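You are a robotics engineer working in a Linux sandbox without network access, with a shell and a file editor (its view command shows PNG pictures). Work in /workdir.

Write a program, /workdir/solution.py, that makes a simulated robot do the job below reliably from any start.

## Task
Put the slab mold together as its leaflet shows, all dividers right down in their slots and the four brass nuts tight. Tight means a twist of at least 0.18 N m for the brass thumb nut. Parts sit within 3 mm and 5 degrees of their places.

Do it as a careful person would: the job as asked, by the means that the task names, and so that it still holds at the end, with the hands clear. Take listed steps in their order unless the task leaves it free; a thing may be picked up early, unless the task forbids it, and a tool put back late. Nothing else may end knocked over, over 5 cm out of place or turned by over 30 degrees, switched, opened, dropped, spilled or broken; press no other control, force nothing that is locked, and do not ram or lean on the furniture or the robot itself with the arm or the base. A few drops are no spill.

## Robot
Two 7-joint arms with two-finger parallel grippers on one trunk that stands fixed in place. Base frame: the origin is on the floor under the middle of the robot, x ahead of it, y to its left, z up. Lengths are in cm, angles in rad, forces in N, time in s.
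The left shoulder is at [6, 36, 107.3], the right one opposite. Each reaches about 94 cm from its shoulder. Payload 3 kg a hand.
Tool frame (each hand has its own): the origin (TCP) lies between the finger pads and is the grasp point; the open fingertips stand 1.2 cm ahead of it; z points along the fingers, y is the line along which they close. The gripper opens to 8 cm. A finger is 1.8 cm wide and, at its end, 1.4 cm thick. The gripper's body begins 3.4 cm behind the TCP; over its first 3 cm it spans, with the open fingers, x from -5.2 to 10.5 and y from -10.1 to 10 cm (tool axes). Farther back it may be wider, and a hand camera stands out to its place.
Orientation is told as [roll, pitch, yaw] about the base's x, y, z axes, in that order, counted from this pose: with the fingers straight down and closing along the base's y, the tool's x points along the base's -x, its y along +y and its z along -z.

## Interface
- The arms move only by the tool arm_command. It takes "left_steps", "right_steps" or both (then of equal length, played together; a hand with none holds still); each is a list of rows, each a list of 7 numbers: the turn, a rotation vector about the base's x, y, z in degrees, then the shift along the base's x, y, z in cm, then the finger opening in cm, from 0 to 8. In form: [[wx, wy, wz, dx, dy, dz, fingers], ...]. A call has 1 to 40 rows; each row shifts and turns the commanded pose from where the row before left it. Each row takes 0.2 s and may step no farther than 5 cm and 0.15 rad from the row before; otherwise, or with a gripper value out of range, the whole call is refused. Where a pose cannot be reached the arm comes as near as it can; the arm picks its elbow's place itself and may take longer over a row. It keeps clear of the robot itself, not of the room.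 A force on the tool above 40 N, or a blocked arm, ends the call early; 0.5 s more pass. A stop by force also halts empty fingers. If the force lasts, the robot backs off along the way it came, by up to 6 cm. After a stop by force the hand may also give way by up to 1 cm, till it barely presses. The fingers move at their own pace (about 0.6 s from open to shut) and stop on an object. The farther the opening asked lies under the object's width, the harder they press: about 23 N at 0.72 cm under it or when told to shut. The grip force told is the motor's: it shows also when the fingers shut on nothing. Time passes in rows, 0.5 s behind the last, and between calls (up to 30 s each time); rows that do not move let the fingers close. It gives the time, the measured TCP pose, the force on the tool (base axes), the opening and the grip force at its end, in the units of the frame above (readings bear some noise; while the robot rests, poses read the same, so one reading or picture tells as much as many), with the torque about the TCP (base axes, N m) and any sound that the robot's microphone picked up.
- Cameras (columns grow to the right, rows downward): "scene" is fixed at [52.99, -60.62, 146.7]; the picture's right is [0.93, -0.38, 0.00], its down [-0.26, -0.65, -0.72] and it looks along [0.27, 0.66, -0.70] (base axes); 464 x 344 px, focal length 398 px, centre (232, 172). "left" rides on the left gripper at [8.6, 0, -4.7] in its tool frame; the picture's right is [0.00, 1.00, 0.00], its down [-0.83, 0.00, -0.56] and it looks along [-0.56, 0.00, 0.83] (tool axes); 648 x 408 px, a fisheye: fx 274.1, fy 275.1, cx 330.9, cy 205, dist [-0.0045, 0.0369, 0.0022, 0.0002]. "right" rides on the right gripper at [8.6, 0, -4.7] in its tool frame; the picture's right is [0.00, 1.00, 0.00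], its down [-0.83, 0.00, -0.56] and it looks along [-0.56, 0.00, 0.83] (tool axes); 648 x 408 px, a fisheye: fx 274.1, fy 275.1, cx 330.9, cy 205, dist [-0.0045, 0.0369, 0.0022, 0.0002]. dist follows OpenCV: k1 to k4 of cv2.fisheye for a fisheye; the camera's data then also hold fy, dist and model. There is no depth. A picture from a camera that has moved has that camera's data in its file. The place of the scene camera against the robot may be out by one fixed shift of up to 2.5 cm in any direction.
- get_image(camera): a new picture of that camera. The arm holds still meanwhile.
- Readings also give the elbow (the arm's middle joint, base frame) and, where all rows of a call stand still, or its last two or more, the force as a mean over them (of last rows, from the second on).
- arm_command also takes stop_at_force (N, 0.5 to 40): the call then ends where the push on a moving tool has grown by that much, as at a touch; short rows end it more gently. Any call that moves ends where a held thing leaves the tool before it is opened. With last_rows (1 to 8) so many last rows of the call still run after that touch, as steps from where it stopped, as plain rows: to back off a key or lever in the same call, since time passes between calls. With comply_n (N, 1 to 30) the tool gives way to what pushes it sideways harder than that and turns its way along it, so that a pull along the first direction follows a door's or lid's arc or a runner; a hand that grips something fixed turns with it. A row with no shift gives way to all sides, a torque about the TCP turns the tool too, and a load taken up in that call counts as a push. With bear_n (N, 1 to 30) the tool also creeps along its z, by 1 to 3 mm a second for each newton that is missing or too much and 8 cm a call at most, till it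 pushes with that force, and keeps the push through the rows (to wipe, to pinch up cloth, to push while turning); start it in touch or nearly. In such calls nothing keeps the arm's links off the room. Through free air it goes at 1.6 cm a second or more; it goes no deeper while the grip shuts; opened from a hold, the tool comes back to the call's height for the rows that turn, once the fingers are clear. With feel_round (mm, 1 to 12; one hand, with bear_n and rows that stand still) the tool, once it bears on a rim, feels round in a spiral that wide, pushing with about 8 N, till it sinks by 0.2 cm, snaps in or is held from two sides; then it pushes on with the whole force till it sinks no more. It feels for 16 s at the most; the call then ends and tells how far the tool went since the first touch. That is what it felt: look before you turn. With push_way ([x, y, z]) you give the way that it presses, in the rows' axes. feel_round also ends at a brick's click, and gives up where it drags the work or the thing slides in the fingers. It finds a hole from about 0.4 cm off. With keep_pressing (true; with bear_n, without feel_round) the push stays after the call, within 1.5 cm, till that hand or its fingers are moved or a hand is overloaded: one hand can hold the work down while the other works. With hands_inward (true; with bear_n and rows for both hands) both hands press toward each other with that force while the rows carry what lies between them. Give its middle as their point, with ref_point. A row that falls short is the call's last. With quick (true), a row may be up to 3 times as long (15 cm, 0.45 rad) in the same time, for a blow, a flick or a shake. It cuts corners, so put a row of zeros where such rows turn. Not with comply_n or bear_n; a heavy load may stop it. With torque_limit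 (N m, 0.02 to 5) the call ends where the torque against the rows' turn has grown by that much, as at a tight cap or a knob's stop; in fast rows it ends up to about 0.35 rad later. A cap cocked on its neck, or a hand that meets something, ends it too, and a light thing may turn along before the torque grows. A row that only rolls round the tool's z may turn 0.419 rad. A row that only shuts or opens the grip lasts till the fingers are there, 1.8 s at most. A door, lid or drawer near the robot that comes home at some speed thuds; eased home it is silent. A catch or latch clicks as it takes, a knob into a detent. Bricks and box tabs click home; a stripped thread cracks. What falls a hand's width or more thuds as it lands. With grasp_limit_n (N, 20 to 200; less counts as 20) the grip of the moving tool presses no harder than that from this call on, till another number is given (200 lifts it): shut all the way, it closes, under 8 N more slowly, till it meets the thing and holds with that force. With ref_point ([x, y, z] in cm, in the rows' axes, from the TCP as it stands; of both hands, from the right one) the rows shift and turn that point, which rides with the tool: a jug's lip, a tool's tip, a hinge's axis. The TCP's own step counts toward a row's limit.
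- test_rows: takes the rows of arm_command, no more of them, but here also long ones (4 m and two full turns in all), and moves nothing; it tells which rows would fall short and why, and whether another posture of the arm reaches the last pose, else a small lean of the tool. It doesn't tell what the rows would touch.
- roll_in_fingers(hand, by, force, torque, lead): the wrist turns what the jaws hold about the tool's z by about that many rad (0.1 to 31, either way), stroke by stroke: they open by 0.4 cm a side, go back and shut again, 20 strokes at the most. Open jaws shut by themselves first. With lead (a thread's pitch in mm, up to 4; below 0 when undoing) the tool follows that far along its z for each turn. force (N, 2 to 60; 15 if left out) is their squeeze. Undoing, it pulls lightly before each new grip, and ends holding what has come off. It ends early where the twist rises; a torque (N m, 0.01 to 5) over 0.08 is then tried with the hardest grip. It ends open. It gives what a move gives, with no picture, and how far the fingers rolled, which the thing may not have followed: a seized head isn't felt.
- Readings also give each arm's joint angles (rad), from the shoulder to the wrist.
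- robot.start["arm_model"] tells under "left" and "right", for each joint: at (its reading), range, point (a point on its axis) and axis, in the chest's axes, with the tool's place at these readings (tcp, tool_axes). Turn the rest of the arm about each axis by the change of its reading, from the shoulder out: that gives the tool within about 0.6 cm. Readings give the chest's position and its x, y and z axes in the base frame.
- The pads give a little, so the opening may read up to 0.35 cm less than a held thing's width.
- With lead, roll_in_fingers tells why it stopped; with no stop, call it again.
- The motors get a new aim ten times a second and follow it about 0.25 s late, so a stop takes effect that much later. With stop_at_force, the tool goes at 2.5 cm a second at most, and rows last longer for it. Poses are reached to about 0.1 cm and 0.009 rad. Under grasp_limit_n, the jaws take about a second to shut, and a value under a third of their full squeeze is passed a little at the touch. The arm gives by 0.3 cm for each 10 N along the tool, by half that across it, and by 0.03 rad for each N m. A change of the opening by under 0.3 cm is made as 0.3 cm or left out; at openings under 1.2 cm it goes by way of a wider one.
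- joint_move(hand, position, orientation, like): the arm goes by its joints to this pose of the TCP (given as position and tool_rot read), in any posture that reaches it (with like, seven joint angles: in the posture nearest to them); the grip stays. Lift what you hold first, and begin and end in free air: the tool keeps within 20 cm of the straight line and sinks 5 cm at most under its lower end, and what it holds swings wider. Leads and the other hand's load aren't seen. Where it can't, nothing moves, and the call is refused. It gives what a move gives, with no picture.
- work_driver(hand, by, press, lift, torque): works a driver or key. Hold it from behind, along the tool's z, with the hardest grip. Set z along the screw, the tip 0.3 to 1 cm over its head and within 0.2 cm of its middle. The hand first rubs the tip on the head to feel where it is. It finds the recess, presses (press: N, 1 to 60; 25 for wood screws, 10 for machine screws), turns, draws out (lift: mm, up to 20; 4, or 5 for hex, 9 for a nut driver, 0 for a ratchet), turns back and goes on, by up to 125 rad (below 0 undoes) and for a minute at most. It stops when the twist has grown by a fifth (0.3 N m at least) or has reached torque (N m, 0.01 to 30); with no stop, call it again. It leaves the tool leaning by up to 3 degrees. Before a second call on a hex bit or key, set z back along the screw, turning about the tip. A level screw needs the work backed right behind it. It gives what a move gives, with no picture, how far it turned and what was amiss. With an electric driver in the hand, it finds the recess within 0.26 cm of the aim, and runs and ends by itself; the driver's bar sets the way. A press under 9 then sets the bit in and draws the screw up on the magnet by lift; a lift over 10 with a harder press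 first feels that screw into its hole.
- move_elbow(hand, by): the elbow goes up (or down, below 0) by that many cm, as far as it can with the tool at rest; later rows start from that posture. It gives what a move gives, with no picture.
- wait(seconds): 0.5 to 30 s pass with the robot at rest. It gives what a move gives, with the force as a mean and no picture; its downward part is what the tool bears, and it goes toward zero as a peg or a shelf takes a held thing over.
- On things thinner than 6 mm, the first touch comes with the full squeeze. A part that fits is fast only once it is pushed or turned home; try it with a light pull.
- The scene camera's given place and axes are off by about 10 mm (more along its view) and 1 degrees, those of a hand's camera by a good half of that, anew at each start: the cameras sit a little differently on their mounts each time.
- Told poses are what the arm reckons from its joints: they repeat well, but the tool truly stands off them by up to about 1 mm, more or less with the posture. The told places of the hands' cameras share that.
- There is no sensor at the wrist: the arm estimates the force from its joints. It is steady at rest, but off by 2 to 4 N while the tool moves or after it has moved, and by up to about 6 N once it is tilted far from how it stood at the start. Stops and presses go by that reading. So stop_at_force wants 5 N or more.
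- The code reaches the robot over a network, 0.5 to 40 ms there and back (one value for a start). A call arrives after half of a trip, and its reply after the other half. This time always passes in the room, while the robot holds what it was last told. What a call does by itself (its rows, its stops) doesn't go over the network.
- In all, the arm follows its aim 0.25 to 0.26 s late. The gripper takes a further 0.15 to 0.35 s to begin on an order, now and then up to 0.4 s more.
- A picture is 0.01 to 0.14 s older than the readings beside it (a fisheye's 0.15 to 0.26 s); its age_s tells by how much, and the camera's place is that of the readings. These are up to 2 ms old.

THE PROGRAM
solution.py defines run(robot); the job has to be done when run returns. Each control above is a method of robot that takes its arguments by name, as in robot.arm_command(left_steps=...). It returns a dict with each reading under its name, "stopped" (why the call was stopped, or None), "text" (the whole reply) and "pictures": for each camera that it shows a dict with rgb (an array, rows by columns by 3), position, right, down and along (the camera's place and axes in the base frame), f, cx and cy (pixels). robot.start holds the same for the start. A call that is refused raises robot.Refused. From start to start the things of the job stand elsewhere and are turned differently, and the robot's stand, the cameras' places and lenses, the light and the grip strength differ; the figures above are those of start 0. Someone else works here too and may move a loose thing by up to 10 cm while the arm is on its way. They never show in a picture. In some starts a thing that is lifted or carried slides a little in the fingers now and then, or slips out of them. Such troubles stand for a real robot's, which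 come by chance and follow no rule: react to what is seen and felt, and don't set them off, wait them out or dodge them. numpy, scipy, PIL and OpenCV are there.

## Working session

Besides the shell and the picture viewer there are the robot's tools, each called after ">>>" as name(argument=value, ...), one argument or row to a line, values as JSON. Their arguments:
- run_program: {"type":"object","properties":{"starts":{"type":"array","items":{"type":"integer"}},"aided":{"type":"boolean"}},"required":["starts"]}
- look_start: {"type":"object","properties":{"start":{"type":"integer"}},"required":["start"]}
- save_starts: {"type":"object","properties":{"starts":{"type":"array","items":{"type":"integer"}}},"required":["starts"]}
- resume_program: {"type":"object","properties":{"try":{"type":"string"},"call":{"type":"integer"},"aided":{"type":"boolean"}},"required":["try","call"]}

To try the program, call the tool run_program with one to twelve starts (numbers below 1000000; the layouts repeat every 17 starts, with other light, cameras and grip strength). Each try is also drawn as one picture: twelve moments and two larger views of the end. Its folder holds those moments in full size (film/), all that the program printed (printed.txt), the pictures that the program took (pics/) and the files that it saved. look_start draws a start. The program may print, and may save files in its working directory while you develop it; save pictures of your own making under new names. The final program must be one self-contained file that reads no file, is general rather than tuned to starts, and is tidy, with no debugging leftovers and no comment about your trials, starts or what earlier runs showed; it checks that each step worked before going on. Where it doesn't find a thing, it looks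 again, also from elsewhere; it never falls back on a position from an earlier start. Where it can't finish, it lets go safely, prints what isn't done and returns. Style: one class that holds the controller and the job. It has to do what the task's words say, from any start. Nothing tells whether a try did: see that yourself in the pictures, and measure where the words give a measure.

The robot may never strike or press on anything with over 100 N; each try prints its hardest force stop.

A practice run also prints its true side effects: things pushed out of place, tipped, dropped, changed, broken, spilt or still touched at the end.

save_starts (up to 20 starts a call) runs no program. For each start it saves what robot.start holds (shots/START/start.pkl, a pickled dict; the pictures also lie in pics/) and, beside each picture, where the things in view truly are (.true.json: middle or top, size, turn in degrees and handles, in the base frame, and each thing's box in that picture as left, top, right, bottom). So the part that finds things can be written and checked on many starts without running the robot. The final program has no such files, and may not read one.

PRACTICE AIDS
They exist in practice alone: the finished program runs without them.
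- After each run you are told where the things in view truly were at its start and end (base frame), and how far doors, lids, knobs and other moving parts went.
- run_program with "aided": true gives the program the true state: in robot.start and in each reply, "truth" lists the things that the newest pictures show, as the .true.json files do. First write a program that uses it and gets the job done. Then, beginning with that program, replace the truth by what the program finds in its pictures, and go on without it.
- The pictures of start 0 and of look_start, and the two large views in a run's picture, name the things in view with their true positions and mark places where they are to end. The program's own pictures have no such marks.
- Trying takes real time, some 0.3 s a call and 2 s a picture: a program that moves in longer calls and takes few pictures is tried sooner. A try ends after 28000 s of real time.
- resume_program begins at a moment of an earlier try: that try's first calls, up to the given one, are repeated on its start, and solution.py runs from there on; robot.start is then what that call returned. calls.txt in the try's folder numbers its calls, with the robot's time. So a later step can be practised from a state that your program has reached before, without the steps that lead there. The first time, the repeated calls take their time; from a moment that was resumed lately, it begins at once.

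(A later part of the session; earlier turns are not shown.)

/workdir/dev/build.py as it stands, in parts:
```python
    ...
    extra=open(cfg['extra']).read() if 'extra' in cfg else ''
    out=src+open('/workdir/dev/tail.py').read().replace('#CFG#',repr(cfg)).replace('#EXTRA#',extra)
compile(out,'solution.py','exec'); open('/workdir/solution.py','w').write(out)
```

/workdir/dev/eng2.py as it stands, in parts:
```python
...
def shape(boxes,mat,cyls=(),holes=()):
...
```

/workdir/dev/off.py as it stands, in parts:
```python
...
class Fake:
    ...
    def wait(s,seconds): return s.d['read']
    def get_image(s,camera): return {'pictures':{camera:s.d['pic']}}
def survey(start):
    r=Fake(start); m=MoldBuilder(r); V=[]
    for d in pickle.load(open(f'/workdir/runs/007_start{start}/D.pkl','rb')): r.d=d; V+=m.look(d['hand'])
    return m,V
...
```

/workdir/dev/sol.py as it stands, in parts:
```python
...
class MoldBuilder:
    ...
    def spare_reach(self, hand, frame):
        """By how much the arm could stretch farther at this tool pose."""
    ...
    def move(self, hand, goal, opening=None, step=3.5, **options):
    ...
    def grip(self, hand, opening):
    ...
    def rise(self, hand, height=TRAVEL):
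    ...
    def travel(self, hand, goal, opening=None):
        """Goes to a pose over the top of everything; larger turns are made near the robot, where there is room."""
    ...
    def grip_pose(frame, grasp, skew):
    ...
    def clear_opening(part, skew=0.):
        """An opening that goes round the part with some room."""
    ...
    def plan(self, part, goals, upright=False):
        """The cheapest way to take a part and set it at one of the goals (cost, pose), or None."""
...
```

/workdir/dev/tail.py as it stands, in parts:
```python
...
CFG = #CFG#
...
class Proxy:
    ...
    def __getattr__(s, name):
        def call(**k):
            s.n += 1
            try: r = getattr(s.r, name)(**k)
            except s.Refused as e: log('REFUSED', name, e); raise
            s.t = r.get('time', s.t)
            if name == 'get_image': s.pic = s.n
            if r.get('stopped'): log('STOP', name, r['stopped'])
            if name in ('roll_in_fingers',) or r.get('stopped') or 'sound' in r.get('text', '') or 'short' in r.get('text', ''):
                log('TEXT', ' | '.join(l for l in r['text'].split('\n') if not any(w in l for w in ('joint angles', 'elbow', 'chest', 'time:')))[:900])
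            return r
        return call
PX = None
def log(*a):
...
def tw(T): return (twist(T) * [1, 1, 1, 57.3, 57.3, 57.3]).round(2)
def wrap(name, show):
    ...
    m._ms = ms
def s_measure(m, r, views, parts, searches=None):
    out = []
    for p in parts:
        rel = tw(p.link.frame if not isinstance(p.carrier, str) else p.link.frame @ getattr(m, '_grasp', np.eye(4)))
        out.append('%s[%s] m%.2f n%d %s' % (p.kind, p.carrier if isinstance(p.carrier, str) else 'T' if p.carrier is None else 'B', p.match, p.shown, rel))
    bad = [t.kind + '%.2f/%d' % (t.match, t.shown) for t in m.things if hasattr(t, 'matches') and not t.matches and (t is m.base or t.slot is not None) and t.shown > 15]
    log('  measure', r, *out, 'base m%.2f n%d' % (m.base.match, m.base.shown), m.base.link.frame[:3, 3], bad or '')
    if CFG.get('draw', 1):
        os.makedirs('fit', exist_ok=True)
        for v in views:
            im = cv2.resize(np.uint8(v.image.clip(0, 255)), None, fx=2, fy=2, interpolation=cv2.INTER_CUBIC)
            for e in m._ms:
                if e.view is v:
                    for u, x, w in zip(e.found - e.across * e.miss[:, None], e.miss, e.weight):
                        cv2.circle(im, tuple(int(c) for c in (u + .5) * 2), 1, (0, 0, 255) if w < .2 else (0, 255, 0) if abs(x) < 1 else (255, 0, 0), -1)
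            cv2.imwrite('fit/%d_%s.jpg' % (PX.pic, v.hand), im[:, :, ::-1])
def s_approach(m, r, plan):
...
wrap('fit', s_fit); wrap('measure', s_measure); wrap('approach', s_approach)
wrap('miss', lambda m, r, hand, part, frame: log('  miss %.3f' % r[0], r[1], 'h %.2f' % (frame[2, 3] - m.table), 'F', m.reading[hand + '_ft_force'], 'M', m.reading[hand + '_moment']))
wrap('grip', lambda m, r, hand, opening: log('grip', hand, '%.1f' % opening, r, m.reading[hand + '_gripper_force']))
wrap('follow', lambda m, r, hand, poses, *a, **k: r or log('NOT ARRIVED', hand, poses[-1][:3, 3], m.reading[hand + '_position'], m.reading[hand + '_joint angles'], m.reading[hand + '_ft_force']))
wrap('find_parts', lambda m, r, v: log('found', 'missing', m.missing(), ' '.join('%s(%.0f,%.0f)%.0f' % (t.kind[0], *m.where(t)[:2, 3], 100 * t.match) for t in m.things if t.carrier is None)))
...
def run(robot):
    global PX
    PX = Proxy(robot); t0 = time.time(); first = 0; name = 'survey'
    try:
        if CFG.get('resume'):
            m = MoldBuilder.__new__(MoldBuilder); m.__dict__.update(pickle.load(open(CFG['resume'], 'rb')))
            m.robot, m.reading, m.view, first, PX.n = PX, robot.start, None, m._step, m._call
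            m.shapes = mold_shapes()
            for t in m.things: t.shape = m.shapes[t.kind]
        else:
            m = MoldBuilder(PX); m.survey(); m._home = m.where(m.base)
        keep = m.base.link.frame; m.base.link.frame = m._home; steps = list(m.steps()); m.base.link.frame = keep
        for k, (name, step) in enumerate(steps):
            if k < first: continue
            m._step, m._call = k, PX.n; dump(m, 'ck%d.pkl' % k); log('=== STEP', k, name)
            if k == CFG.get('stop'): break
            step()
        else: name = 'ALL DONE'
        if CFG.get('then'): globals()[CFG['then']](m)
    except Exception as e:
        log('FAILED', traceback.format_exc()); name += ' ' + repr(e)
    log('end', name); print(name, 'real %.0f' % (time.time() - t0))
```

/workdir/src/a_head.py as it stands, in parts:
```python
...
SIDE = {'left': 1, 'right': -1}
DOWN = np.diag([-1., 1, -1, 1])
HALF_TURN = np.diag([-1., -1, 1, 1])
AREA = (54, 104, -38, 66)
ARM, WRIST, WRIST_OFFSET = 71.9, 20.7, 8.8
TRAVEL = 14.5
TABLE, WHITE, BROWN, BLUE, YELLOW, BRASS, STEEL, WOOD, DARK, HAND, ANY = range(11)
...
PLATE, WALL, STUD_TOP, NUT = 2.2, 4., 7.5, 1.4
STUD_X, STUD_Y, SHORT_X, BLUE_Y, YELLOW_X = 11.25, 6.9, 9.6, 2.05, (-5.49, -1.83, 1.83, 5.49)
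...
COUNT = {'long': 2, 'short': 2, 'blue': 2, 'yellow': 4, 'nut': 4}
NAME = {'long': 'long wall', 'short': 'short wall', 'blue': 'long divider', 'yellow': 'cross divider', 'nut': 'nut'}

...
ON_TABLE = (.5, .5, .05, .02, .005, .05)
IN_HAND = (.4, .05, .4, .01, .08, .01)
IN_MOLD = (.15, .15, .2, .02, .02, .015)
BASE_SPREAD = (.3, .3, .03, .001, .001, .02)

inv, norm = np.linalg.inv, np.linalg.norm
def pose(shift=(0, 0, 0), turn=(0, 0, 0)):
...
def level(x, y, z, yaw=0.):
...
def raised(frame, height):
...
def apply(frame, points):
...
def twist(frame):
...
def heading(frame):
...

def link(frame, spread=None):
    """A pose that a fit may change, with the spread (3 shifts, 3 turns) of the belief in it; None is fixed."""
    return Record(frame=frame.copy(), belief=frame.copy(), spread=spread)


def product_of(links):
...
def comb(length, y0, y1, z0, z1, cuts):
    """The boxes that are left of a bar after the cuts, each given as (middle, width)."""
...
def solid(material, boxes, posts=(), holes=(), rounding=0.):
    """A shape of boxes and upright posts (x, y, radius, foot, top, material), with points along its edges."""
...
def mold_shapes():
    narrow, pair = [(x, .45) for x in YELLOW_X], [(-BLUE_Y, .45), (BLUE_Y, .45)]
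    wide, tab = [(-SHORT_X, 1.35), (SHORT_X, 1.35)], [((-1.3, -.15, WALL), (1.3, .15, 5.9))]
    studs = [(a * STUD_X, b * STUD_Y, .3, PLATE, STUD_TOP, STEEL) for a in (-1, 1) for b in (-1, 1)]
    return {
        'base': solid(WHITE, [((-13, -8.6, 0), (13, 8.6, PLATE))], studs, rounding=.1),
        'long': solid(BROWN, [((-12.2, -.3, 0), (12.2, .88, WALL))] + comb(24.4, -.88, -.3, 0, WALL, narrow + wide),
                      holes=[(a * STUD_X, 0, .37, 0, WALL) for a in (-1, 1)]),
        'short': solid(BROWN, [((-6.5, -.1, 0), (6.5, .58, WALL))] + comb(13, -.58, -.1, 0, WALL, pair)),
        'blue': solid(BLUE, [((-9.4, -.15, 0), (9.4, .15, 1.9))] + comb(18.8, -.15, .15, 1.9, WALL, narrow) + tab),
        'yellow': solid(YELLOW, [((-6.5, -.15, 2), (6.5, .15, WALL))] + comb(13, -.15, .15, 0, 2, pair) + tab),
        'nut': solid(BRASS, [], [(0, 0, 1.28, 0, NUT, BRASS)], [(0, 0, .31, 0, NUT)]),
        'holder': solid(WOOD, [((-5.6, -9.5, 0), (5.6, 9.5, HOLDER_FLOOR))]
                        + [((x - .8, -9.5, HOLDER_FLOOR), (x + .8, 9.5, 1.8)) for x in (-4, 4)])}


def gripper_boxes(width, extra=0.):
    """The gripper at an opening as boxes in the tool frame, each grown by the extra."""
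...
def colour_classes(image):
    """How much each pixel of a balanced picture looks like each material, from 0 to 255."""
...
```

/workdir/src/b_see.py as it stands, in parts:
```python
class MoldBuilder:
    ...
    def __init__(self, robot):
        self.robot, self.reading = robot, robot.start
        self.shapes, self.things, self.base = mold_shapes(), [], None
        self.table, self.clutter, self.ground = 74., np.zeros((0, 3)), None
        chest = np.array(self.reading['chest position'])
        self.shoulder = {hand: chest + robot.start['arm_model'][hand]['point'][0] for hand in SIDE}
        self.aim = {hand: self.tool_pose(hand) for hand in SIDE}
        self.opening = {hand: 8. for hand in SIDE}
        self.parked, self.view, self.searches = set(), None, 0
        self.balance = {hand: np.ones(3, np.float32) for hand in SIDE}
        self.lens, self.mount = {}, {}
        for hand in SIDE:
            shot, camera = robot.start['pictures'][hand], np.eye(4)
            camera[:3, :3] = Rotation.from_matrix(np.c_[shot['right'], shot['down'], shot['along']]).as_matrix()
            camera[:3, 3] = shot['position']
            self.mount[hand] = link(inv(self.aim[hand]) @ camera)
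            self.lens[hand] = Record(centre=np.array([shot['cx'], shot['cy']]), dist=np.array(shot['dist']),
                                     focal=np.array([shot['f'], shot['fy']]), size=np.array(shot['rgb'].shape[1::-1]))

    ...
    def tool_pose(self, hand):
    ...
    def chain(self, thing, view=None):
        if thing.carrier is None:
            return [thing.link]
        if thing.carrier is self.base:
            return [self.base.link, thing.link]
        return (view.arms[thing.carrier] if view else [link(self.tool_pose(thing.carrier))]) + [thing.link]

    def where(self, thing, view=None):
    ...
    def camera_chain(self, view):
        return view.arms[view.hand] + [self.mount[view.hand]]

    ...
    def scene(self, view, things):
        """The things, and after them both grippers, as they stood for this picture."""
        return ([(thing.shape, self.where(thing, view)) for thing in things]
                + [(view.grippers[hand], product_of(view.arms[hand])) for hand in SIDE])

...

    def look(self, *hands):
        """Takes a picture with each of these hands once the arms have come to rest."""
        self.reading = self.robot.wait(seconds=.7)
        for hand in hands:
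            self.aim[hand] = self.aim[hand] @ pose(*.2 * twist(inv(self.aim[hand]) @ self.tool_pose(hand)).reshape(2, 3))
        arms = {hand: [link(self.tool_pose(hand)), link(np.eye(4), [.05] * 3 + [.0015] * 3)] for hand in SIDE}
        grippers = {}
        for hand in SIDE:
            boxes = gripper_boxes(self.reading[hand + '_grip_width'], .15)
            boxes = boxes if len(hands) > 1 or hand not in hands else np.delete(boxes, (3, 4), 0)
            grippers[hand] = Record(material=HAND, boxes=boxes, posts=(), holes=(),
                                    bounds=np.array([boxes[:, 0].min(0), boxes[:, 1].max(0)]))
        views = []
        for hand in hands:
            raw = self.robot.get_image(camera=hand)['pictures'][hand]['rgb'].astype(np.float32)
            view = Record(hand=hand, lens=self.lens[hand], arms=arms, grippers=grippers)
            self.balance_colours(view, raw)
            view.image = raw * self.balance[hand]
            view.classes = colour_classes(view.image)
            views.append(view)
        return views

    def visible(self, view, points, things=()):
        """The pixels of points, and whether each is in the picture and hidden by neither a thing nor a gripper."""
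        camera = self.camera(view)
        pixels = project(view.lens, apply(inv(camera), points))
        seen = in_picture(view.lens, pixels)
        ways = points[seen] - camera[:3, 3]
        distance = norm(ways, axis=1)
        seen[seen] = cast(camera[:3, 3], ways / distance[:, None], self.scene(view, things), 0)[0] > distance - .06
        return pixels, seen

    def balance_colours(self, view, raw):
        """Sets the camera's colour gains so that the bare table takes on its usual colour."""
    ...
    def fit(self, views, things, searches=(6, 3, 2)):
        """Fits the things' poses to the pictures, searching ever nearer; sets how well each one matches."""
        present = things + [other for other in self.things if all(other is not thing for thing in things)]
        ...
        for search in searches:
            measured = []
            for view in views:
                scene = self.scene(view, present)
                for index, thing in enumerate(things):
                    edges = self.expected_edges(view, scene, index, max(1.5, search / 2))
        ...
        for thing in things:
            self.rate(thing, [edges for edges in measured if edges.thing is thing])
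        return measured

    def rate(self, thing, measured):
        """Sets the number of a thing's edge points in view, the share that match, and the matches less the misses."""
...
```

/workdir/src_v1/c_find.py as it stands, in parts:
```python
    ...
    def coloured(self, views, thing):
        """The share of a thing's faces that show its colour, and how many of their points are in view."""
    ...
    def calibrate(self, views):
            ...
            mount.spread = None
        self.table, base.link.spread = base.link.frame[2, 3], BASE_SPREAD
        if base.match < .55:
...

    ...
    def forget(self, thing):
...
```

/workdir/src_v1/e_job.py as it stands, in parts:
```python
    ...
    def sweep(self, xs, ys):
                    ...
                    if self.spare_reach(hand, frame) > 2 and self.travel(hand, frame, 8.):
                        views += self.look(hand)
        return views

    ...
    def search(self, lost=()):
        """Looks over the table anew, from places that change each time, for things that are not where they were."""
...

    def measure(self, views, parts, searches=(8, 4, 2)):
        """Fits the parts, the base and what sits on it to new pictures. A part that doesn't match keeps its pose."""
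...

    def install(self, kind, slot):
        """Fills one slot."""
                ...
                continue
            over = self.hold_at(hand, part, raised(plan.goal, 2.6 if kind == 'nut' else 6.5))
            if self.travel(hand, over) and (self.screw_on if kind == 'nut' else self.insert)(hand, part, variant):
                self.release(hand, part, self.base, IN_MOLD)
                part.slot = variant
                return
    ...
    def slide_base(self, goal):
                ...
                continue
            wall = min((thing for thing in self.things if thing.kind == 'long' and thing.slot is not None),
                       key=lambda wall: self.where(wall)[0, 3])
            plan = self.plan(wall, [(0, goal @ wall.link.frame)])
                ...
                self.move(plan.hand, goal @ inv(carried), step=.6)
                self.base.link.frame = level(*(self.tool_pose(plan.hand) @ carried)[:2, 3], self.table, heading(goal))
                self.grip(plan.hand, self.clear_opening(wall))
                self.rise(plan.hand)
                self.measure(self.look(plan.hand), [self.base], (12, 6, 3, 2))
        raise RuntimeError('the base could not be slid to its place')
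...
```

```bash
cd /workdir && export OMP_NUM_THREADS=1 && python3 - <<'E'
def rep(s,a,b):
    assert s.count(a)==1,(s.count(a),a); return s.replace(a,b)
p='src/a_head.py'; s=open(p).read()
s=rep(s,'''        'long': solid(BROWN, [((-12.2, -.3, 0), (12.2, .88, WALL))] + comb(24.4, -.88, -.3, 0, WALL, narrow + wide),
                      holes=[(a * STUD_X, 0, .37, 0, WALL) for a in (-1, 1)]),
        'short': solid(BROWN, [((-6.5, -.1, 0), (6.5, .58, WALL))] + comb(13, -.58, -.1, 0, WALL, pair)),''','''        'long': solid(BROWN, [((-12.2, -.3, 0), (12.2, .9, WALL))] + comb(24.4, -.9, -.3, 0, WALL, narrow + wide),
                      holes=[(a * STUD_X, 0, .37, 0, WALL) for a in (-1, 1)], rounding=.1),
        'short': solid(BROWN, [((-6.5, -.1, 0), (6.5, .6, WALL))] + comb(13, -.6, -.1, 0, WALL, pair), rounding=.1),''')
s=rep(s,'''IN_MOLD = (.15, .15, .2, .02, .02, .015)
BASE_SPREAD = (.3, .3, .03, .001, .001, .02)''','''IN_MOLD = (.08, .08, .1, .01, .005, .006)
BASE_SPREAD = (.3, .3, .04, .001, .001, .02)
ARM_SPREAD = (.05, .05, .05, .0015, .0015, .0015)''')
s=rep(s,"HALF_TURN = np.diag([-1., -1, 1, 1])\n","")
s=rep(s,'''def link(frame''','''def told_camera(shot):
    camera = pose(shot['position'])
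    camera[:3, :3] = Rotation.from_matrix(np.c_[shot['right'], shot['down'], shot['along']]).as_matrix()
    return camera


def link(frame''')
open(p,'w').write(s)

p='src/b_see.py'; s=open(p).read()
s=rep(s,'''            shot, camera = robot.start['pictures'][hand], np.eye(4)
            camera[:3, :3] = Rotation.from_matrix(np.c_[shot['right'], shot['down'], shot['along']]).as_matrix()
            camera[:3, 3] = shot['position']
            self.mount[hand] = link(inv(self.aim[hand]) @ camera)
''','''            shot = robot.start['pictures'][hand]
            self.mount[hand] = link(inv(self.aim[hand]) @ told_camera(shot))
''')
s=rep(s,"self.parked, self.view, self.searches = set(), None, 0","self.parked, self.searches = set(), 0")
s=rep(s,"return (view.arms[thing.carrier] if view else [link(self.tool_pose(thing.carrier))]) + [thing.link]","return [view.arms[thing.carrier] if view else link(self.tool_pose(thing.carrier)), thing.link]")
s=rep(s,"return view.arms[view.hand] + [self.mount[view.hand]]","return [view.arms[view.hand], self.mount[view.hand]]")
s=rep(s,"(view.grippers[hand], product_of(view.arms[hand]))","(view.grippers[hand], view.arms[hand].frame)")
a=s.index("    def look(self"); b=s.index("    def visible(")
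s=s[:a]+'''    def look(self, hand, spread=None):
        """A picture by a hand at rest. With a spread, fits may take the arm to be so far off its reading."""
        self.reading = self.robot.wait(seconds=.6)
        shot = self.robot.get_image(camera=hand)['pictures'][hand]
        view = Record(hand=hand, lens=self.lens[hand], arms={}, grippers={})
        for other in SIDE:
            boxes = gripper_boxes(self.reading[other + '_grip_width'], .15)
            boxes = np.delete(boxes, (3, 4), 0) if other == hand else boxes
            view.arms[other] = link(self.tool_pose(other))
            view.grippers[other] = Record(material=HAND, boxes=boxes, posts=(), holes=(),
                                          bounds=np.array([boxes[:, 0].min(0), boxes[:, 1].max(0)]))
        view.arms[hand] = link(told_camera(shot) @ inv(self.mount[hand].belief), spread)
        self.balance_colours(view, np.float32(shot['rgb']))
        view.image = shot['rgb'] * self.balance[hand]
        view.classes = colour_classes(view.image)
        return view

'''+s[b:]
s=rep(s,'''            self.rate(thing, [edges for edges in measured if edges.thing is thing])
''','''            self.rate(thing, [edges for edges in measured if edges.thing is thing])
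            if thing.carrier is None:
                thing.link.belief = level(*thing.link.frame[:2, 3], thing.link.belief[2, 3], heading(thing.link.frame))
''')
open(p,'w').write(s)

p='src/c_find.py'; s=open(p).read()
s=rep(s,'''            for view in views:
                view.arms[view.hand][1].frame = np.eye(4)
''','')
s=rep(s,"self.table, base.link.spread = base.link.frame[2, 3], BASE_SPREAD","self.table = base.link.frame[2, 3]\n        base.link = link(level(*base.link.frame[:3, 3], heading(base.link.frame)), BASE_SPREAD)")
open(p,'w').write(s)

p='src/e_job.py'; s=open(p).read()
s=s.replace("views += self.look(hand)","views.append(self.look(hand, ARM_SPREAD))")
a=s.index("    def measure(self"); b=s.index("    def install(")
s=s[:a]+'''    def measure(self, views, things, searches=(8, 4, 2)):
        """Fits things to new pictures; tells whether the first matches. One that doesn't match keeps its pose."""
        before = [(thing.link.frame, thing.link.belief) for thing in things]
        self.fit(views, things, searches)
        for thing, poses in zip(things, before):
            thing.matches = thing.match > .4 and thing.shown > 15
            if not thing.matches:
                thing.link.frame, thing.link.belief = poses
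        return things[0].matches

    def fitted(self, *kinds):
        """The parts in the mold, or those of some kinds."""
        return [thing for thing in self.things if thing.slot is not None and (thing.kind in kinds or not kinds)]

    def measure_mold(self, hand, frame):
        """Measures the mold with the arm in nearly the posture that it will have at this tool pose."""
        views, centre = [], self.where(self.base)[:3, 3]
        for share in (1, 0):
            frames = [pose(np.r_[part * share * (centre - frame[:3, 3])[:2], self.table + TRAVEL + 2 - frame[2, 3]])
                      @ frame for part in (1, .7, .4, 0)]
            self.travel(hand, max(frames, key=lambda frame: min(self.spare_reach(hand, frame), 1.5)))
            views.append(self.look(hand))
        return self.measure(views, [self.base] + self.fitted(), (8, 4, 2, 2))

    def rest(self, part, carrier, frame, spread):
        part.carrier = carrier
        part.link = link(frame if carrier is None else inv(self.where(carrier)) @ frame, spread)

    # ------------------------------------------------------------------ taking and setting down

    def approach(self, plan):
        """Puts the open fingers round the part, looking at it on the way; False if it isn't as it was."""
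        part, hand = plan.part, plan.hand
        planned = self.grip_pose(self.where(part), plan.grasp, plan.skew)
        over = raised(planned, self.table + TRAVEL - 3.5 - planned[2, 3])
        if not self.travel(hand, over, self.clear_opening(part, plan.skew)):
            return False
        for searches in ((12, 6, 3, 2), (5, 2)):
            view = self.look(hand)
            things = [part] + [self.base] * (part.slot is not None)
            if not self.measure([view], things, searches) or self.coloured([view], part)[0] < .55:
                self.search([part])
                return False
            frame = self.grip_pose(self.where(part), plan.grasp, plan.skew)
            if norm((frame - planned)[:3, 3]) > 1:
                return False
            if not (self.move(hand, raised(frame, max(0, self.aim[hand][2, 3] - frame[2, 3])))
                    and self.move(hand, frame, step=.5, stop_at_force=10)):
                return False
        return True

    def pick(self, plan):
        """Takes the part and lifts it; True once the camera sees it in the fingers."""
        part, hand = plan.part, plan.hand
        if not self.approach(plan):
            return False
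        width = self.grip(hand, 0.)
        if abs(width + .1 - np.ptp(part.shape.bounds[:, 1])) < .4:
            part.carrier, part.slot, part.link = hand, None, link(inv(plan.grasp), IN_HAND)
            if self.rise(hand) and self.holds(hand, part):
                return True
        self.give_up(hand, part)
        return False

    def holds(self, hand, part):
        """Measures how the part sits in the fingers now; False if it is gone."""
        return self.measure([self.look(hand)], [part])

    def give_up(self, hand, part):
        self.forget(part)
        self.grip(hand, self.clear_opening(part))
        self.search()

    @staticmethod
    def hold_at(part, frame):
        """The tool pose that brings the held part to this pose."""
        return frame @ inv(part.link.frame)

    def release(self, hand, part, carrier, frame, spread):
        self.grip(hand, self.clear_opening(part))
        self.rest(part, carrier, frame, spread)
        self.rise(hand)

    def set_down(self, plan):
        """Stands the held part at the plan's goal, on the table or on the base."""
        part, hand = plan.part, plan.hand
        if not (self.travel(hand, self.hold_at(part, raised(plan.goal, 5))) and self.holds(hand, part)):
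            return self.give_up(hand, part)
        self.move(hand, self.hold_at(part, raised(plan.goal, 1)), step=.5, stop_at_force=10)
        self.move(hand, self.hold_at(part, raised(plan.goal, -.08)), step=.15, stop_at_force=8)
        self.release(hand, part, self.base if plan.goal[2, 3] > self.table + 1 else None, plan.goal, ON_TABLE)

    # ------------------------------------------------------------------ fitting parts into the mold

    def slots(self, kind):
        """Where parts of a kind belong, in the base's frame, the ones nearer to the robot first."""
        frames = {'long': [level(0, s * STUD_Y, PLATE, (1 - s) * np.pi / 2) for s in (1, -1)],
                  'short': [level(s * SHORT_X, 0, PLATE, -s * np.pi / 2) for s in (1, -1)],
                  'blue': [level(0, s * BLUE_Y, PLATE) for s in (1, -1)],
                  'yellow': [level(x, 0, PLATE, np.pi / 2) for x in YELLOW_X],
                  'nut': [level(a * STUD_X, b * STUD_Y, PLATE + WALL) for a in (1, -1) for b in (1, -1)]}[kind]
        return sorted(frames, key=lambda frame: round((self.where(self.base) @ frame)[0, 3]))

    def seat(self, part, slot):
        """The part's pose in its slot, shifted to where the grooves that take its ends have come to stand."""
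        if part.kind in TAKER:
            ends = []
            for end in apply(slot, part.shape.bounds * (1, 0, 0)):
                wall = min(self.fitted(TAKER[part.kind]), key=lambda wall: norm(wall.slot[:3, 3] - end))
                ends.append(apply(wall.link.frame @ inv(wall.slot), end + (0, 0, WALL))[:2])
            slot = level(*np.mean(ends, 0), PLATE, np.arctan2(*(ends[1] - ends[0])[::-1]))
        return self.where(self.base) @ slot

    def miss(self, part, frame):
        """How far the two ends of the held part's foot are off this pose, in its axes."""
        ends = part.shape.bounds * (.92, 0, 0)
        return apply(inv(frame) @ self.where(part), ends) - ends

    def line_up(self, hand, part, frame):
        """Brings the held part to a pose, correcting the aim till the arm's reading is as near as it gets."""
        goal = self.hold_at(part, frame)
        self.move(hand, goal, step=.6, stop_at_force=10)
        for attempt in range(14):
            self.reading = self.robot.wait(seconds=.5)
            miss = self.miss(part, frame)
            if abs(miss[:, :2]).max() < .025 + .003 * attempt and abs(miss[:, 2]).max() < .15:
                break
            self.move(hand, self.aim[hand] @ pose(*.7 * twist(inv(self.tool_pose(hand)) @ goal).reshape(2, 3)))

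    def lower(self, hand, part, frame, force=8):
        """Lowers the held part straight down to the height of a pose, or till it meets something."""
        return self.move(hand, raised(self.aim[hand], (frame - self.where(part))[2, 3]), step=.2, stop_at_force=force)

    def insert(self, hand, part, slot):
        """Lowers the held wall or divider into its slot."""
        entry = STUD_TOP - PLATE if part.kind == 'long' else WALL
        for attempt in range(5):
            if not (self.measure_mold(hand, self.hold_at(part, self.where(self.base) @ slot)) and self.holds(hand, part)):
                return False
            seat = self.seat(part, slot)
            self.line_up(hand, part, raised(seat, entry + .5))
            for height in (entry - .6, entry - 2.6, -.05):
                self.lower(hand, part, raised(seat, height))
                if not self.holds(hand, part):
                    return False
                if self.miss(part, raised(seat, height))[:, 2].max() > .3:
                    break
            else:
                return True
        return False

'''+s[b:]
s=rep(s,'''            over = self.hold_at(hand, part, raised(plan.goal, 2.6 if kind == 'nut' else 6.5))
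            if self.travel(hand, over) and (self.screw_on if kind == 'nut' else self.insert)(hand, part, variant):
                self.release(hand, part, self.base, IN_MOLD)
''','''            if (self.screw_on if kind == 'nut' else self.insert)(hand, part, variant):
                self.release(hand, part, self.base, self.where(self.base) @ variant, IN_MOLD)
''')
s=rep(s,'''                self.base.link.frame = level(*(self.tool_pose(plan.hand) @ carried)[:2, 3], self.table, heading(goal))
''','''                slid = level(*(self.tool_pose(plan.hand) @ carried)[:2, 3], self.table, heading(goal))
                self.rest(self.base, None, slid, BASE_SPREAD)
''')
s=rep(s,"self.measure(self.look(plan.hand), [self.base], (12, 6, 3, 2))","self.measure([self.look(plan.hand)], [self.base] + self.fitted(), (12, 6, 3, 2))")
s=rep(s,'''min((thing for thing in self.things if thing.kind == 'long' and thing.slot is not None),
                       key=lambda wall: self.where(wall)[0, 3])''',"min(self.fitted('long'), key=lambda wall: self.where(wall)[0, 3])")
open(p,'w').write(s)
p='src/a_head.py'; s=open(p).read()
s=rep(s,"NAME = {","TAKER = {'short': 'long', 'blue': 'short', 'yellow': 'long'}\nNAME = {")
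open(p,'w').write(s)

p='dev/tail.py'; s=open(p).read()
a=s.index("def s_measure"); b=s.index("    if CFG.get('draw'")
s=s[:a]+'''def fm(a): return '[' + ' '.join('%.2f' % x for x in np.ravel(a)) + ']'
def s_measure(m, r, views, parts, searches=None):
    p = parts[0]
    rel = tw(p.link.frame if not isinstance(p.carrier, str) else inv(p.link.belief) @ p.link.frame)
    out = '%s[%s] m%.2f n%d %s' % (p.kind, p.carrier if isinstance(p.carrier, str) else 'T' if p.carrier is None else 'B', p.match, p.shown, fm(rel))
    log('  measure', r, out, *['%s%.0f/%d%s' % (t.kind[0], 100 * t.match, t.shown, '' if t.matches else '!') + (fm(tw(inv(t.link.belief) @ t.link.frame)[[0, 1, 2, 5]]) if CFG.get('v') else '') for t in parts[1:]])
'''+s[b:]
s=rep(s,"cv2.imwrite('fit/%d_%s.jpg' % (PX.pic, v.hand)","cv2.imwrite('fit/%d_%s.jpg' % (v._n, v.hand)")
a=s.index("wrap('miss'"); b=s.index("wrap('grip'")
s=s[:a]+'''wrap('look', lambda m, r, *a: setattr(r, '_n', PX.pic))
wrap('line_up', lambda m, r, hand, part, frame: log('  lined up', fm(m.miss(part, frame))))
wrap('lower', lambda m, r, hand, part, frame, *a: log('  lowered', r, fm(m.miss(part, frame)), 'h %.2f' % (frame[2, 3] - m.table - PLATE), 'F', m.reading[hand + '_ft_force'], 'M', m.reading[hand + '_moment']))
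'''+s[b:]
s=rep(s,'''            if r.get('stopped'): log('STOP', name, r['stopped'])
            if name in ('roll_in_fingers',) or r.get('stopped') or 'sound' in r.get('text', '') or 'short' in r.get('text', ''):
                log('TEXT', ' | '.join(l for l in r['text'].split('\\n') if not any(w in l for w in ('joint angles', 'elbow', 'chest', 'time:')))[:900])
''','''            if r.get('stopped'): log('STOP', name, r['stopped'][:150].replace('the force on the tool changed by as much as was asked; the commanded pose now lies on the row', 'force'))
            extra = [l for l in r.get('text', '').split('\\n') if name != 'get_image' and l.strip() and not l.startswith(('left_', 'right_', 'chest', 'time:')) and not (r.get('stopped') and r['stopped'] in l)]
            if extra: log('TEXT', ' | '.join(extra)[:600])
''')
s=rep(s,"m.reading[hand + '_position'], m.reading[hand + '_joint angles'], m.reading[hand + '_ft_force']))","m.reading[hand + '_position'], m.reading[hand + '_joint angles'] if not m.reading['stopped'] else '', m.reading[hand + '_ft_force']))")
s=rep(s,"m.robot, m.reading, m.view, first, PX.n = PX, robot.start, None, m._step, m._call","m.robot, m.reading, first, PX.n = PX, robot.start, m._step, m._call")
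open(p,'w').write(s)
p='dev/off.py'; s=open(p).read()
s=rep(s,"V+=m.look(d['hand'])","V.append(m.look(d['hand'],ARM_SPREAD))")
open(p,'w').write(s)
E
python3 dev/t_find.py 0 16 && python3 dev/build.py stop=11 v=1
```

```text
0 [] l74/99 l57/100 s90/92 s76/100 b69/91 b67/85 y76/100 y73/99 y76/99 y74/100 n95/91 n92/91 n93/90 n90/89 h35/82 [] 2067 34s
16 [] l75/99 l57/100 s86/100 s83/95 b63/87 b64/89 y78/99 y57/97 y66/100 y65/99 n93/93 n90/89 n89/90 n86/79 h47/90 [] 1776 31s
```

>>> run_program(
  starts=[0,3],
)

```text
start 0: the program ran to its end; ended at 659 s after 556 calls; force stops 0; side effects: slab long1 is still touched; picture: runs/009_start0/film.png
truly, at the start (base frame, cm): long mold wall middle [83.0, 24.2, 76.0], turned 3.0 degrees; short mold wall middle [63.7, -2.0, 76.0], turned 125.0 degrees; long divider middle [71.7, -11.4, 77.5], turned -3.0 degrees; long mold wall middle [81.7, 28.8, 76.0], turned -2.0 degrees; short mold wall middle [63.9, 18.7, 76.0], turned -67.0 degrees; long divider middle [71.5, -14.7, 77.5], turned -3.0 degrees; cross divider middle [71.3, -18.0, 77.5], turned -3.0 degrees; cross divider middle [71.1, -21.3, 77.5], turned -3.0 degrees; cross divider middle [70.9, -24.5, 77.5], turned -3.0 degrees; cross divider middle [70.7, -27.8, 77.5], turned -3.0 degrees; brass thumb nut middle [72.1, 40.1, 74.7], turned 162.0 degrees; brass thumb nut middle [65.7, 29.4, 74.7], turned 2.0 degrees; brass thumb nut middle [77.1, 35.8, 74.7], turned -150.0 degrees; brass thumb nut middle [85.8, 33.9, 74.7], turned 105.0 degrees; divider holder middle [71.2, -19.6, 74.9], turned -93.0 degrees; purple soap wedge middle [65.1, 45.8, 76.2], turned -179.0 degrees
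truly, at the end (base frame, cm): long mold wall middle [73.5, 7.1, 78.2], turned -90.0 degrees; short mold wall middle [66.5, -2.5, 78.2], turned -180.0 degrees; long divider middle [71.7, -11.4, 77.5], turned -3.0 degrees; long mold wall middle [59.7, 7.1, 78.2], turned 90.0 degrees; short mold wall middle [66.4, 16.7, 78.2], turned 0.0 degrees; long divider middle [64.3, 7.2, 82.7], turned 90.0 degrees; cross divider middle [71.3, -18.0, 77.5], turned -3.0 degrees; cross divider middle [71.1, -21.3, 77.5], turned -3.0 degrees; cross divider middle [70.9, -24.5, 77.5], turned -3.0 degrees; cross divider middle [70.7, -27.8, 77.5], turned -3.0 degrees; brass thumb nut middle [77.1, 35.8, 74.7], turned -150.0 degrees; brass thumb nut middle [85.8, 33.9, 74.7], turned 105.0 degrees; slab mold base middle [66.6, 7.0, 77.7], turned -90.0 degrees; purple soap wedge middle [65.1, 45.8, 76.2], turned -179.0 degrees; purple soap wedge middle [64.7, 53.3, 76.2], turned 3.0 degrees; red soap peony middle [73.9, 47.9, 76.1], turned 50.0 degrees
long divider 1 RuntimeError('insert failed') real 611

start 3: the program ran to its end; ended at 1495 s after 1125 calls; force stops 0; side effects: none; picture: runs/009_start3/film.png
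truly, at the start (base frame, cm): long mold wall middle [70.4, 23.8, 76.0], turned -180.0 degrees; short mold wall middle [66.5, 0.9, 76.0], turned -86.0 degrees; long divider middle [80.1, -11.2, 77.5], turned 9.0 degrees; long mold wall middle [75.6, 30.4, 76.0], turned 8.0 degrees; short mold wall middle [67.6, -14.7, 76.0], turned -93.0 degrees; long divider middle [80.6, -14.5, 77.5], turned 9.0 degrees; cross divider middle [81.1, -17.7, 77.5], turned 9.0 degrees; cross divider middle [81.6, -21.0, 77.5], turned 9.0 degrees; cross divider middle [82.1, -24.3, 77.5], turned 9.0 degrees; cross divider middle [82.6, -27.5, 77.5], turned 9.0 degrees; brass thumb nut middle [59.5, 33.9, 74.7], turned 15.0 degrees; brass thumb nut middle [73.4, 38.4, 74.7], turned 10.0 degrees; brass thumb nut middle [84.0, 41.1, 74.7], turned -169.0 degrees; brass thumb nut middle [92.4, 26.0, 74.7], turned 174.0 degrees; purple soap wedge middle [65.1, 45.8, 76.2], turned -179.0 degrees; divider holder middle [81.3, -19.4, 74.9], turned -81.0 degrees
truly, at the end (base frame, cm): long mold wall middle [73.1, 7.0, 78.2], turned -90.0 degrees; short mold wall middle [64.3, 7.0, 78.2], turned -90.0 degrees; long divider middle [80.1, -11.2, 77.5], turned 9.0 degrees; long mold wall middle [59.2, 7.0, 78.2], turned 90.0 degrees; short mold wall middle [67.6, -14.7, 76.0], turned -93.0 degrees; long divider middle [80.6, -14.5, 77.5], turned 9.0 degrees; cross divider middle [81.1, -17.7, 77.5], turned 9.0 degrees; cross divider middle [81.6, -21.0, 77.5], turned 9.0 degrees; cross divider middle [82.1, -24.3, 77.5], turned 9.0 degrees; cross divider middle [82.6, -27.5, 77.5], turned 9.0 degrees; brass thumb nut middle [59.5, 33.9, 74.7], turned 15.0 degrees; brass thumb nut middle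 [73.4, 38.4, 74.7], turned 10.0 degrees; brass thumb nut middle [84.0, 41.1, 74.7], turned -169.0 degrees; brass thumb nut middle [92.4, 26.0, 74.7], turned 174.0 degrees; red soap peony middle [80.5, 54.5, 76.1], turned 120.0 degrees; red soap peony middle [73.9, 54.5, 76.1], turned -20.0 degrees
short wall 1 RuntimeError('a short wall could not be put in') real 1018
```

```bash
cd /workdir && grep -v "^.*grip " runs/009_start0/log.txt | cut -c1-200 | sed -n '3,200p' | grep -v "measure True .*\[T\] m.*\]$" | head -120
```

```text
4 10s TEXT right joints allow a turn about the tool's z of: [5.934, -1.396]
7 13s TEXT right joints allow a turn about the tool's z of: [5.934, -1.396]
10 15s TEXT right joints allow a turn about the tool's z of: [5.76, -1.396]
13 18s TEXT right joints allow a turn about the tool's z of: [5.76, -1.396]
16 20s TEXT right joints allow a turn about the tool's z of: [5.411, -1.047]
19 23s TEXT right joints allow a turn about the tool's z of: [5.585, -1.047]
22 25s TEXT right joints allow a turn about the tool's z of: [5.585, -1.222]
25 28s TEXT right joints allow a turn about the tool's z of: [5.76, -1.222]
29 34s TEXT left joints allow a turn about the tool's z of: [3.491, -2.443]
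30 39s TEXT left joints allow a turn about the tool's z of: [1.222, -4.712]
31 40s TEXT left joints allow a turn about the tool's z of: [1.396, -5.934]
34 43s TEXT left joints allow a turn about the tool's z of: [1.396, -5.934]
37 45s TEXT left joints allow a turn about the tool's z of: [1.396, -5.934]
40 48s TEXT left joints allow a turn about the tool's z of: [1.396, -5.934]
43 50s TEXT left joints allow a turn about the tool's z of: [1.396, -5.934]
46 53s TEXT left joints allow a turn about the tool's z of: [1.222, -5.585]
49 56s TEXT left joints allow a turn about the tool's z of: [1.222, -5.585]
52 58s TEXT left joints allow a turn about the tool's z of: [1.222, -5.76]
55 60s TEXT left joints allow a turn about the tool's z of: [1.222, -5.76]
58 63s TEXT left joints allow a turn about the tool's z of: [1.222, -5.585]
61 67s TEXT left joints allow a turn about the tool's z of: [1.745, -5.411]
62 70s TEXT left joints allow a turn about the tool's z of: [2.443, -4.014]
63 72s TEXT left joints allow a turn about the tool's z of: [2.793, -3.665]
66 74s TEXT left joints allow a turn about the tool's z of: [2.793, -3.665]
67 77s TEXT left joints allow a turn about the tool's z of: [4.712, -2.269]
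68 78s TEXT left joints allow a turn about the tool's z of: [4.712, -2.269]
71 80s TEXT left joints allow a turn about the tool's z of: [4.712, -2.269]
72 81s TEXT left joints allow a turn about the tool's z of: [4.189, -1.92]
73 82s TEXT left joints allow a turn about the tool's z of: [4.363, -1.92]
76 84s TEXT left joints allow a turn about the tool's z of: [4.189, -1.92]
77 86s TEXT left joints allow a turn about the tool's z of: [5.411, -1.047]
78 87s TEXT left joints allow a turn about the tool's z of: [5.411, -1.047]
82 93s TEXT right joints allow a turn about the tool's z of: [1.92, -4.363]
83 97s TEXT right joints allow a turn about the tool's z of: [3.491, -2.793]
84 99s TEXT right joints allow a turn about the tool's z of: [3.316, -2.793]
87 102s TEXT right joints allow a turn about the tool's z of: [3.491, -2.967]
88 106s TEXT right joints allow a turn about the tool's z of: [2.094, -4.887]
89 107s TEXT right joints allow a turn about the tool's z of: [1.92, -4.712]
92 109s TEXT right joints allow a turn about the tool's z of: [2.094, -4.887]
93 111s TEXT right joints allow a turn about the tool's z of: [1.745, -4.538]
94 112s TEXT right joints allow a turn about the tool's z of: [1.745, -4.538]
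97 114s TEXT right joints allow a turn about the tool's z of: [1.745, -4.538]
98 117s TEXT right joints allow a turn about the tool's z of: [0.873, -5.585]
99 118s TEXT right joints allow a turn about the tool's z of: [0.698, -5.585]
101 119s found missing [] b(80,7)80 l(82,29)73 l(83,24)58 s(64,19)85 s(64,-2)79 b(72,-11)67 b(71,-15)75 y(71,-18)76 y(71,-28)80 y(71,-25)69 y(71,-21)71 n(86,34)93 n(72,40)91 n(77,36)92 n(66,29)89 h(71
101 119s found missing [] b(80,7)80 l(82,29)73 l(83,24)58 s(64,19)85 s(64,-2)79 b(72,-11)67 b(71,-15)75 y(71,-18)76 y(71,-28)80 y(71,-25)69 y(71,-21)71 n(86,34)93 n(72,40)91 n(77,36)92 n(66,29)89 h(71
101 119s === STEP 0 the first long wall
103 154s TEXT left joints allow a turn about the tool's z of: [4.189, -2.269]
104 159s TEXT left joints allow a turn about the tool's z of: [0.873, -5.411]
105 160s TEXT left joints allow a turn about the tool's z of: [0.873, -5.411]
106 161s TEXT left joints allow a turn about the tool's z of: [0.873, -5.411]
109 163s TEXT left joints allow a turn about the tool's z of: [0.873, -5.411]
110 167s TEXT left joints allow a turn about the tool's z of: [0.873, -5.411]
113 169s TEXT left joints allow a turn about the tool's z of: [0.873, -5.411]
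114 170s TEXT left joints allow a turn about the tool's z of: [0.873, -5.411]
114 170s approach True long left cost 2.5 off 0.0 lean 0 skew 0.00 [81.59 28.89 73.97]
115 172s TEXT left joints allow a turn about the tool's z of: [0.873, -5.411]
116 173s TEXT left joints allow a turn about the tool's z of: [0.873, -5.411]
117 175s TEXT left joints allow a turn about the tool's z of: [0.873, -5.411]
119 176s   measure True long[left] m0.58 n141 [0.22 0.01 0.06 -0.06 -0.86 -0.15]
120 178s TEXT left joints allow a turn about the tool's z of: [1.047, -5.411]
121 180s TEXT left joints allow a turn about the tool's z of: [2.793, -3.84]
122 182s TEXT left joints allow a turn about the tool's z of: [2.618, -3.491]
125 184s TEXT left joints allow a turn about the tool's z of: [2.793, -3.491]
129 186s   measure True long[left] m0.64 n155 [0.22 -0.00 0.05 -0.02 -0.71 -0.03]
130 189s TEXT left joints allow a turn about the tool's z of: [2.793, -3.491]
132 191s TEXT left joints allow a turn about the tool's z of: [2.793, -3.491]
134 192s TEXT left joints allow a turn about the tool's z of: [2.793, -3.491]
136 194s TEXT left joints allow a turn about the tool's z of: [2.793, -3.491]
138 196s TEXT left joints allow a turn about the tool's z of: [2.793, -3.491]
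140 198s TEXT left joints allow a turn about the tool's z of: [2.793, -3.491]
142 200s TEXT left joints allow a turn about the tool's z of: [2.793, -3.491]
144 201s TEXT left joints allow a turn about the tool's z of: [2.793, -3.491]
146 203s TEXT left joints allow a turn about the tool's z of: [2.793, -3.491]
148 205s TEXT left joints allow a turn about the tool's z of: [2.793, -3.491]
149 206s   lined up [-0.01 0.01 0.06 -0.01 -0.03 0.08]
150 207s TEXT left joints allow a turn about the tool's z of: [2.793, -3.491]
150 207s   lowered True [0.00 -0.01 -0.08 0.00 -0.02 -0.02] h 4.71 F [-0.7, -0.3, 1.2] M [0.14, -0.08, 0.19]
152 208s   measure True long[left] m0.62 n156 [0.21 0.00 0.05 0.14 -0.59 0.04]
153 211s TEXT left joints allow a turn about the tool's z of: [2.793, -3.491]
153 211s   lowered True [-0.02 -0.02 0.04 -0.02 -0.03 0.01] h 2.71 F [-2.2, -0.8, -0.4] M [0.13, -0.18, 0.18]
155 212s   measure True long[left] m0.64 n156 [0.19 0.01 0.05 0.15 -0.50 0.04]
156 216s TEXT left joints allow a turn about the tool's z of: [2.793, -3.491]
156 216s   lowered True [-0.04 -0.03 0.20 -0.04 -0.06 0.14] h -0.04 F [-2.0, -2.6, 5.4] M [0.37, -0.34, 0.08]
158 217s   measure True long[left] m0.60 n147 [0.13 0.00 0.01 0.00 -0.54 -0.01]
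159 219s TEXT left joints allow a turn about the tool's z of: [2.793, -3.491]
160 220s TEXT left joints allow a turn about the tool's z of: [2.793, -3.491]
161 222s TEXT left joints allow a turn about the tool's z of: [2.793, -3.491]
161 222s === STEP 1 drawing the base within reach
162 225s TEXT left joints allow a turn about the tool's z of: [2.967, -3.84]
163 226s TEXT left joints allow a turn about the tool's z of: [3.316, -3.316]
164 227s TEXT left joints allow a turn about the tool's z of: [3.316, -3.491]
165 228s TEXT left joints allow a turn about the tool's z of: [3.316, -3.491]
168 230s TEXT left joints allow a turn about the tool's z of: [3.316, -3.491]
169 234s TEXT left joints allow a turn about the tool's z of: [3.316, -3.491]
172 236s TEXT left joints allow a turn about the tool's z of: [3.316, -3.491]
173 236s TEXT left joints allow a turn about the tool's z of: [3.316, -3.491]
173 236s approach True short left cost -1.5 off 0.0 lean 0 skew 0.00 [63.85 18.53 73.87]
174 239s TEXT left joints allow a turn about the tool's z of: [3.316, -3.491]
175 240s TEXT left joints allow a turn about the tool's z of: [3.316, -3.491]
176 242s TEXT left joints allow a turn about the tool's z of: [3.316, -3.491]
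178 243s   measure True short[left] m0.77 n153 [-0.04 -0.01 0.16 -0.14 0.23 -0.02]
179 244s TEXT left joints allow a turn about the tool's z of: [3.142, -3.316]
180 245s TEXT left joints allow a turn about the tool's z of: [2.793, -3.665]
181 246s TEXT left joints allow a turn about the tool's z of: [2.618, -3.491]
182 247s TEXT left joints allow a turn about the tool's z of: [2.618, -3.491]
184 248s   measure True short[left] m0.86 n154 [-0.04 -0.00 0.17 -0.12 0.25 0.04]
185 251s TEXT left joints allow a turn about the tool's z of: [2.618, -3.491]
186 253s TEXT left joints allow a turn about the tool's z of: [2.618, -3.491]
187 255s TEXT left joints allow a turn about the tool's z of: [2.618, -3.491]
188 256s TEXT left joints allow a turn about the tool's z of: [2.618, -3.491]
189 258s TEXT left joints allow a turn about the tool's z of: [2.618, -3.491]
190 260s TEXT left joints allow a turn about the tool's z of: [2.967, -3.665]
191 262s TEXT left joints allow a turn about the tool's z of: [3.665, -3.142]
192 263s TEXT left joints allow a turn about the tool's z of: [3.84, -3.142]
193 264s TEXT left joints allow a turn about the tool's z of: [3.84, -3.142]
196 266s TEXT left joints allow a turn about the tool's z of: [3.84, -3.142]
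197 270s TEXT left joints allow a turn about the tool's z of: [3.84, -3.316]
200 272s TEXT left joints allow a turn about the tool's z of: [3.84, -3.316]
201 272s TEXT left joints allow a turn about the tool's z of: [3.84, -3.316]
```

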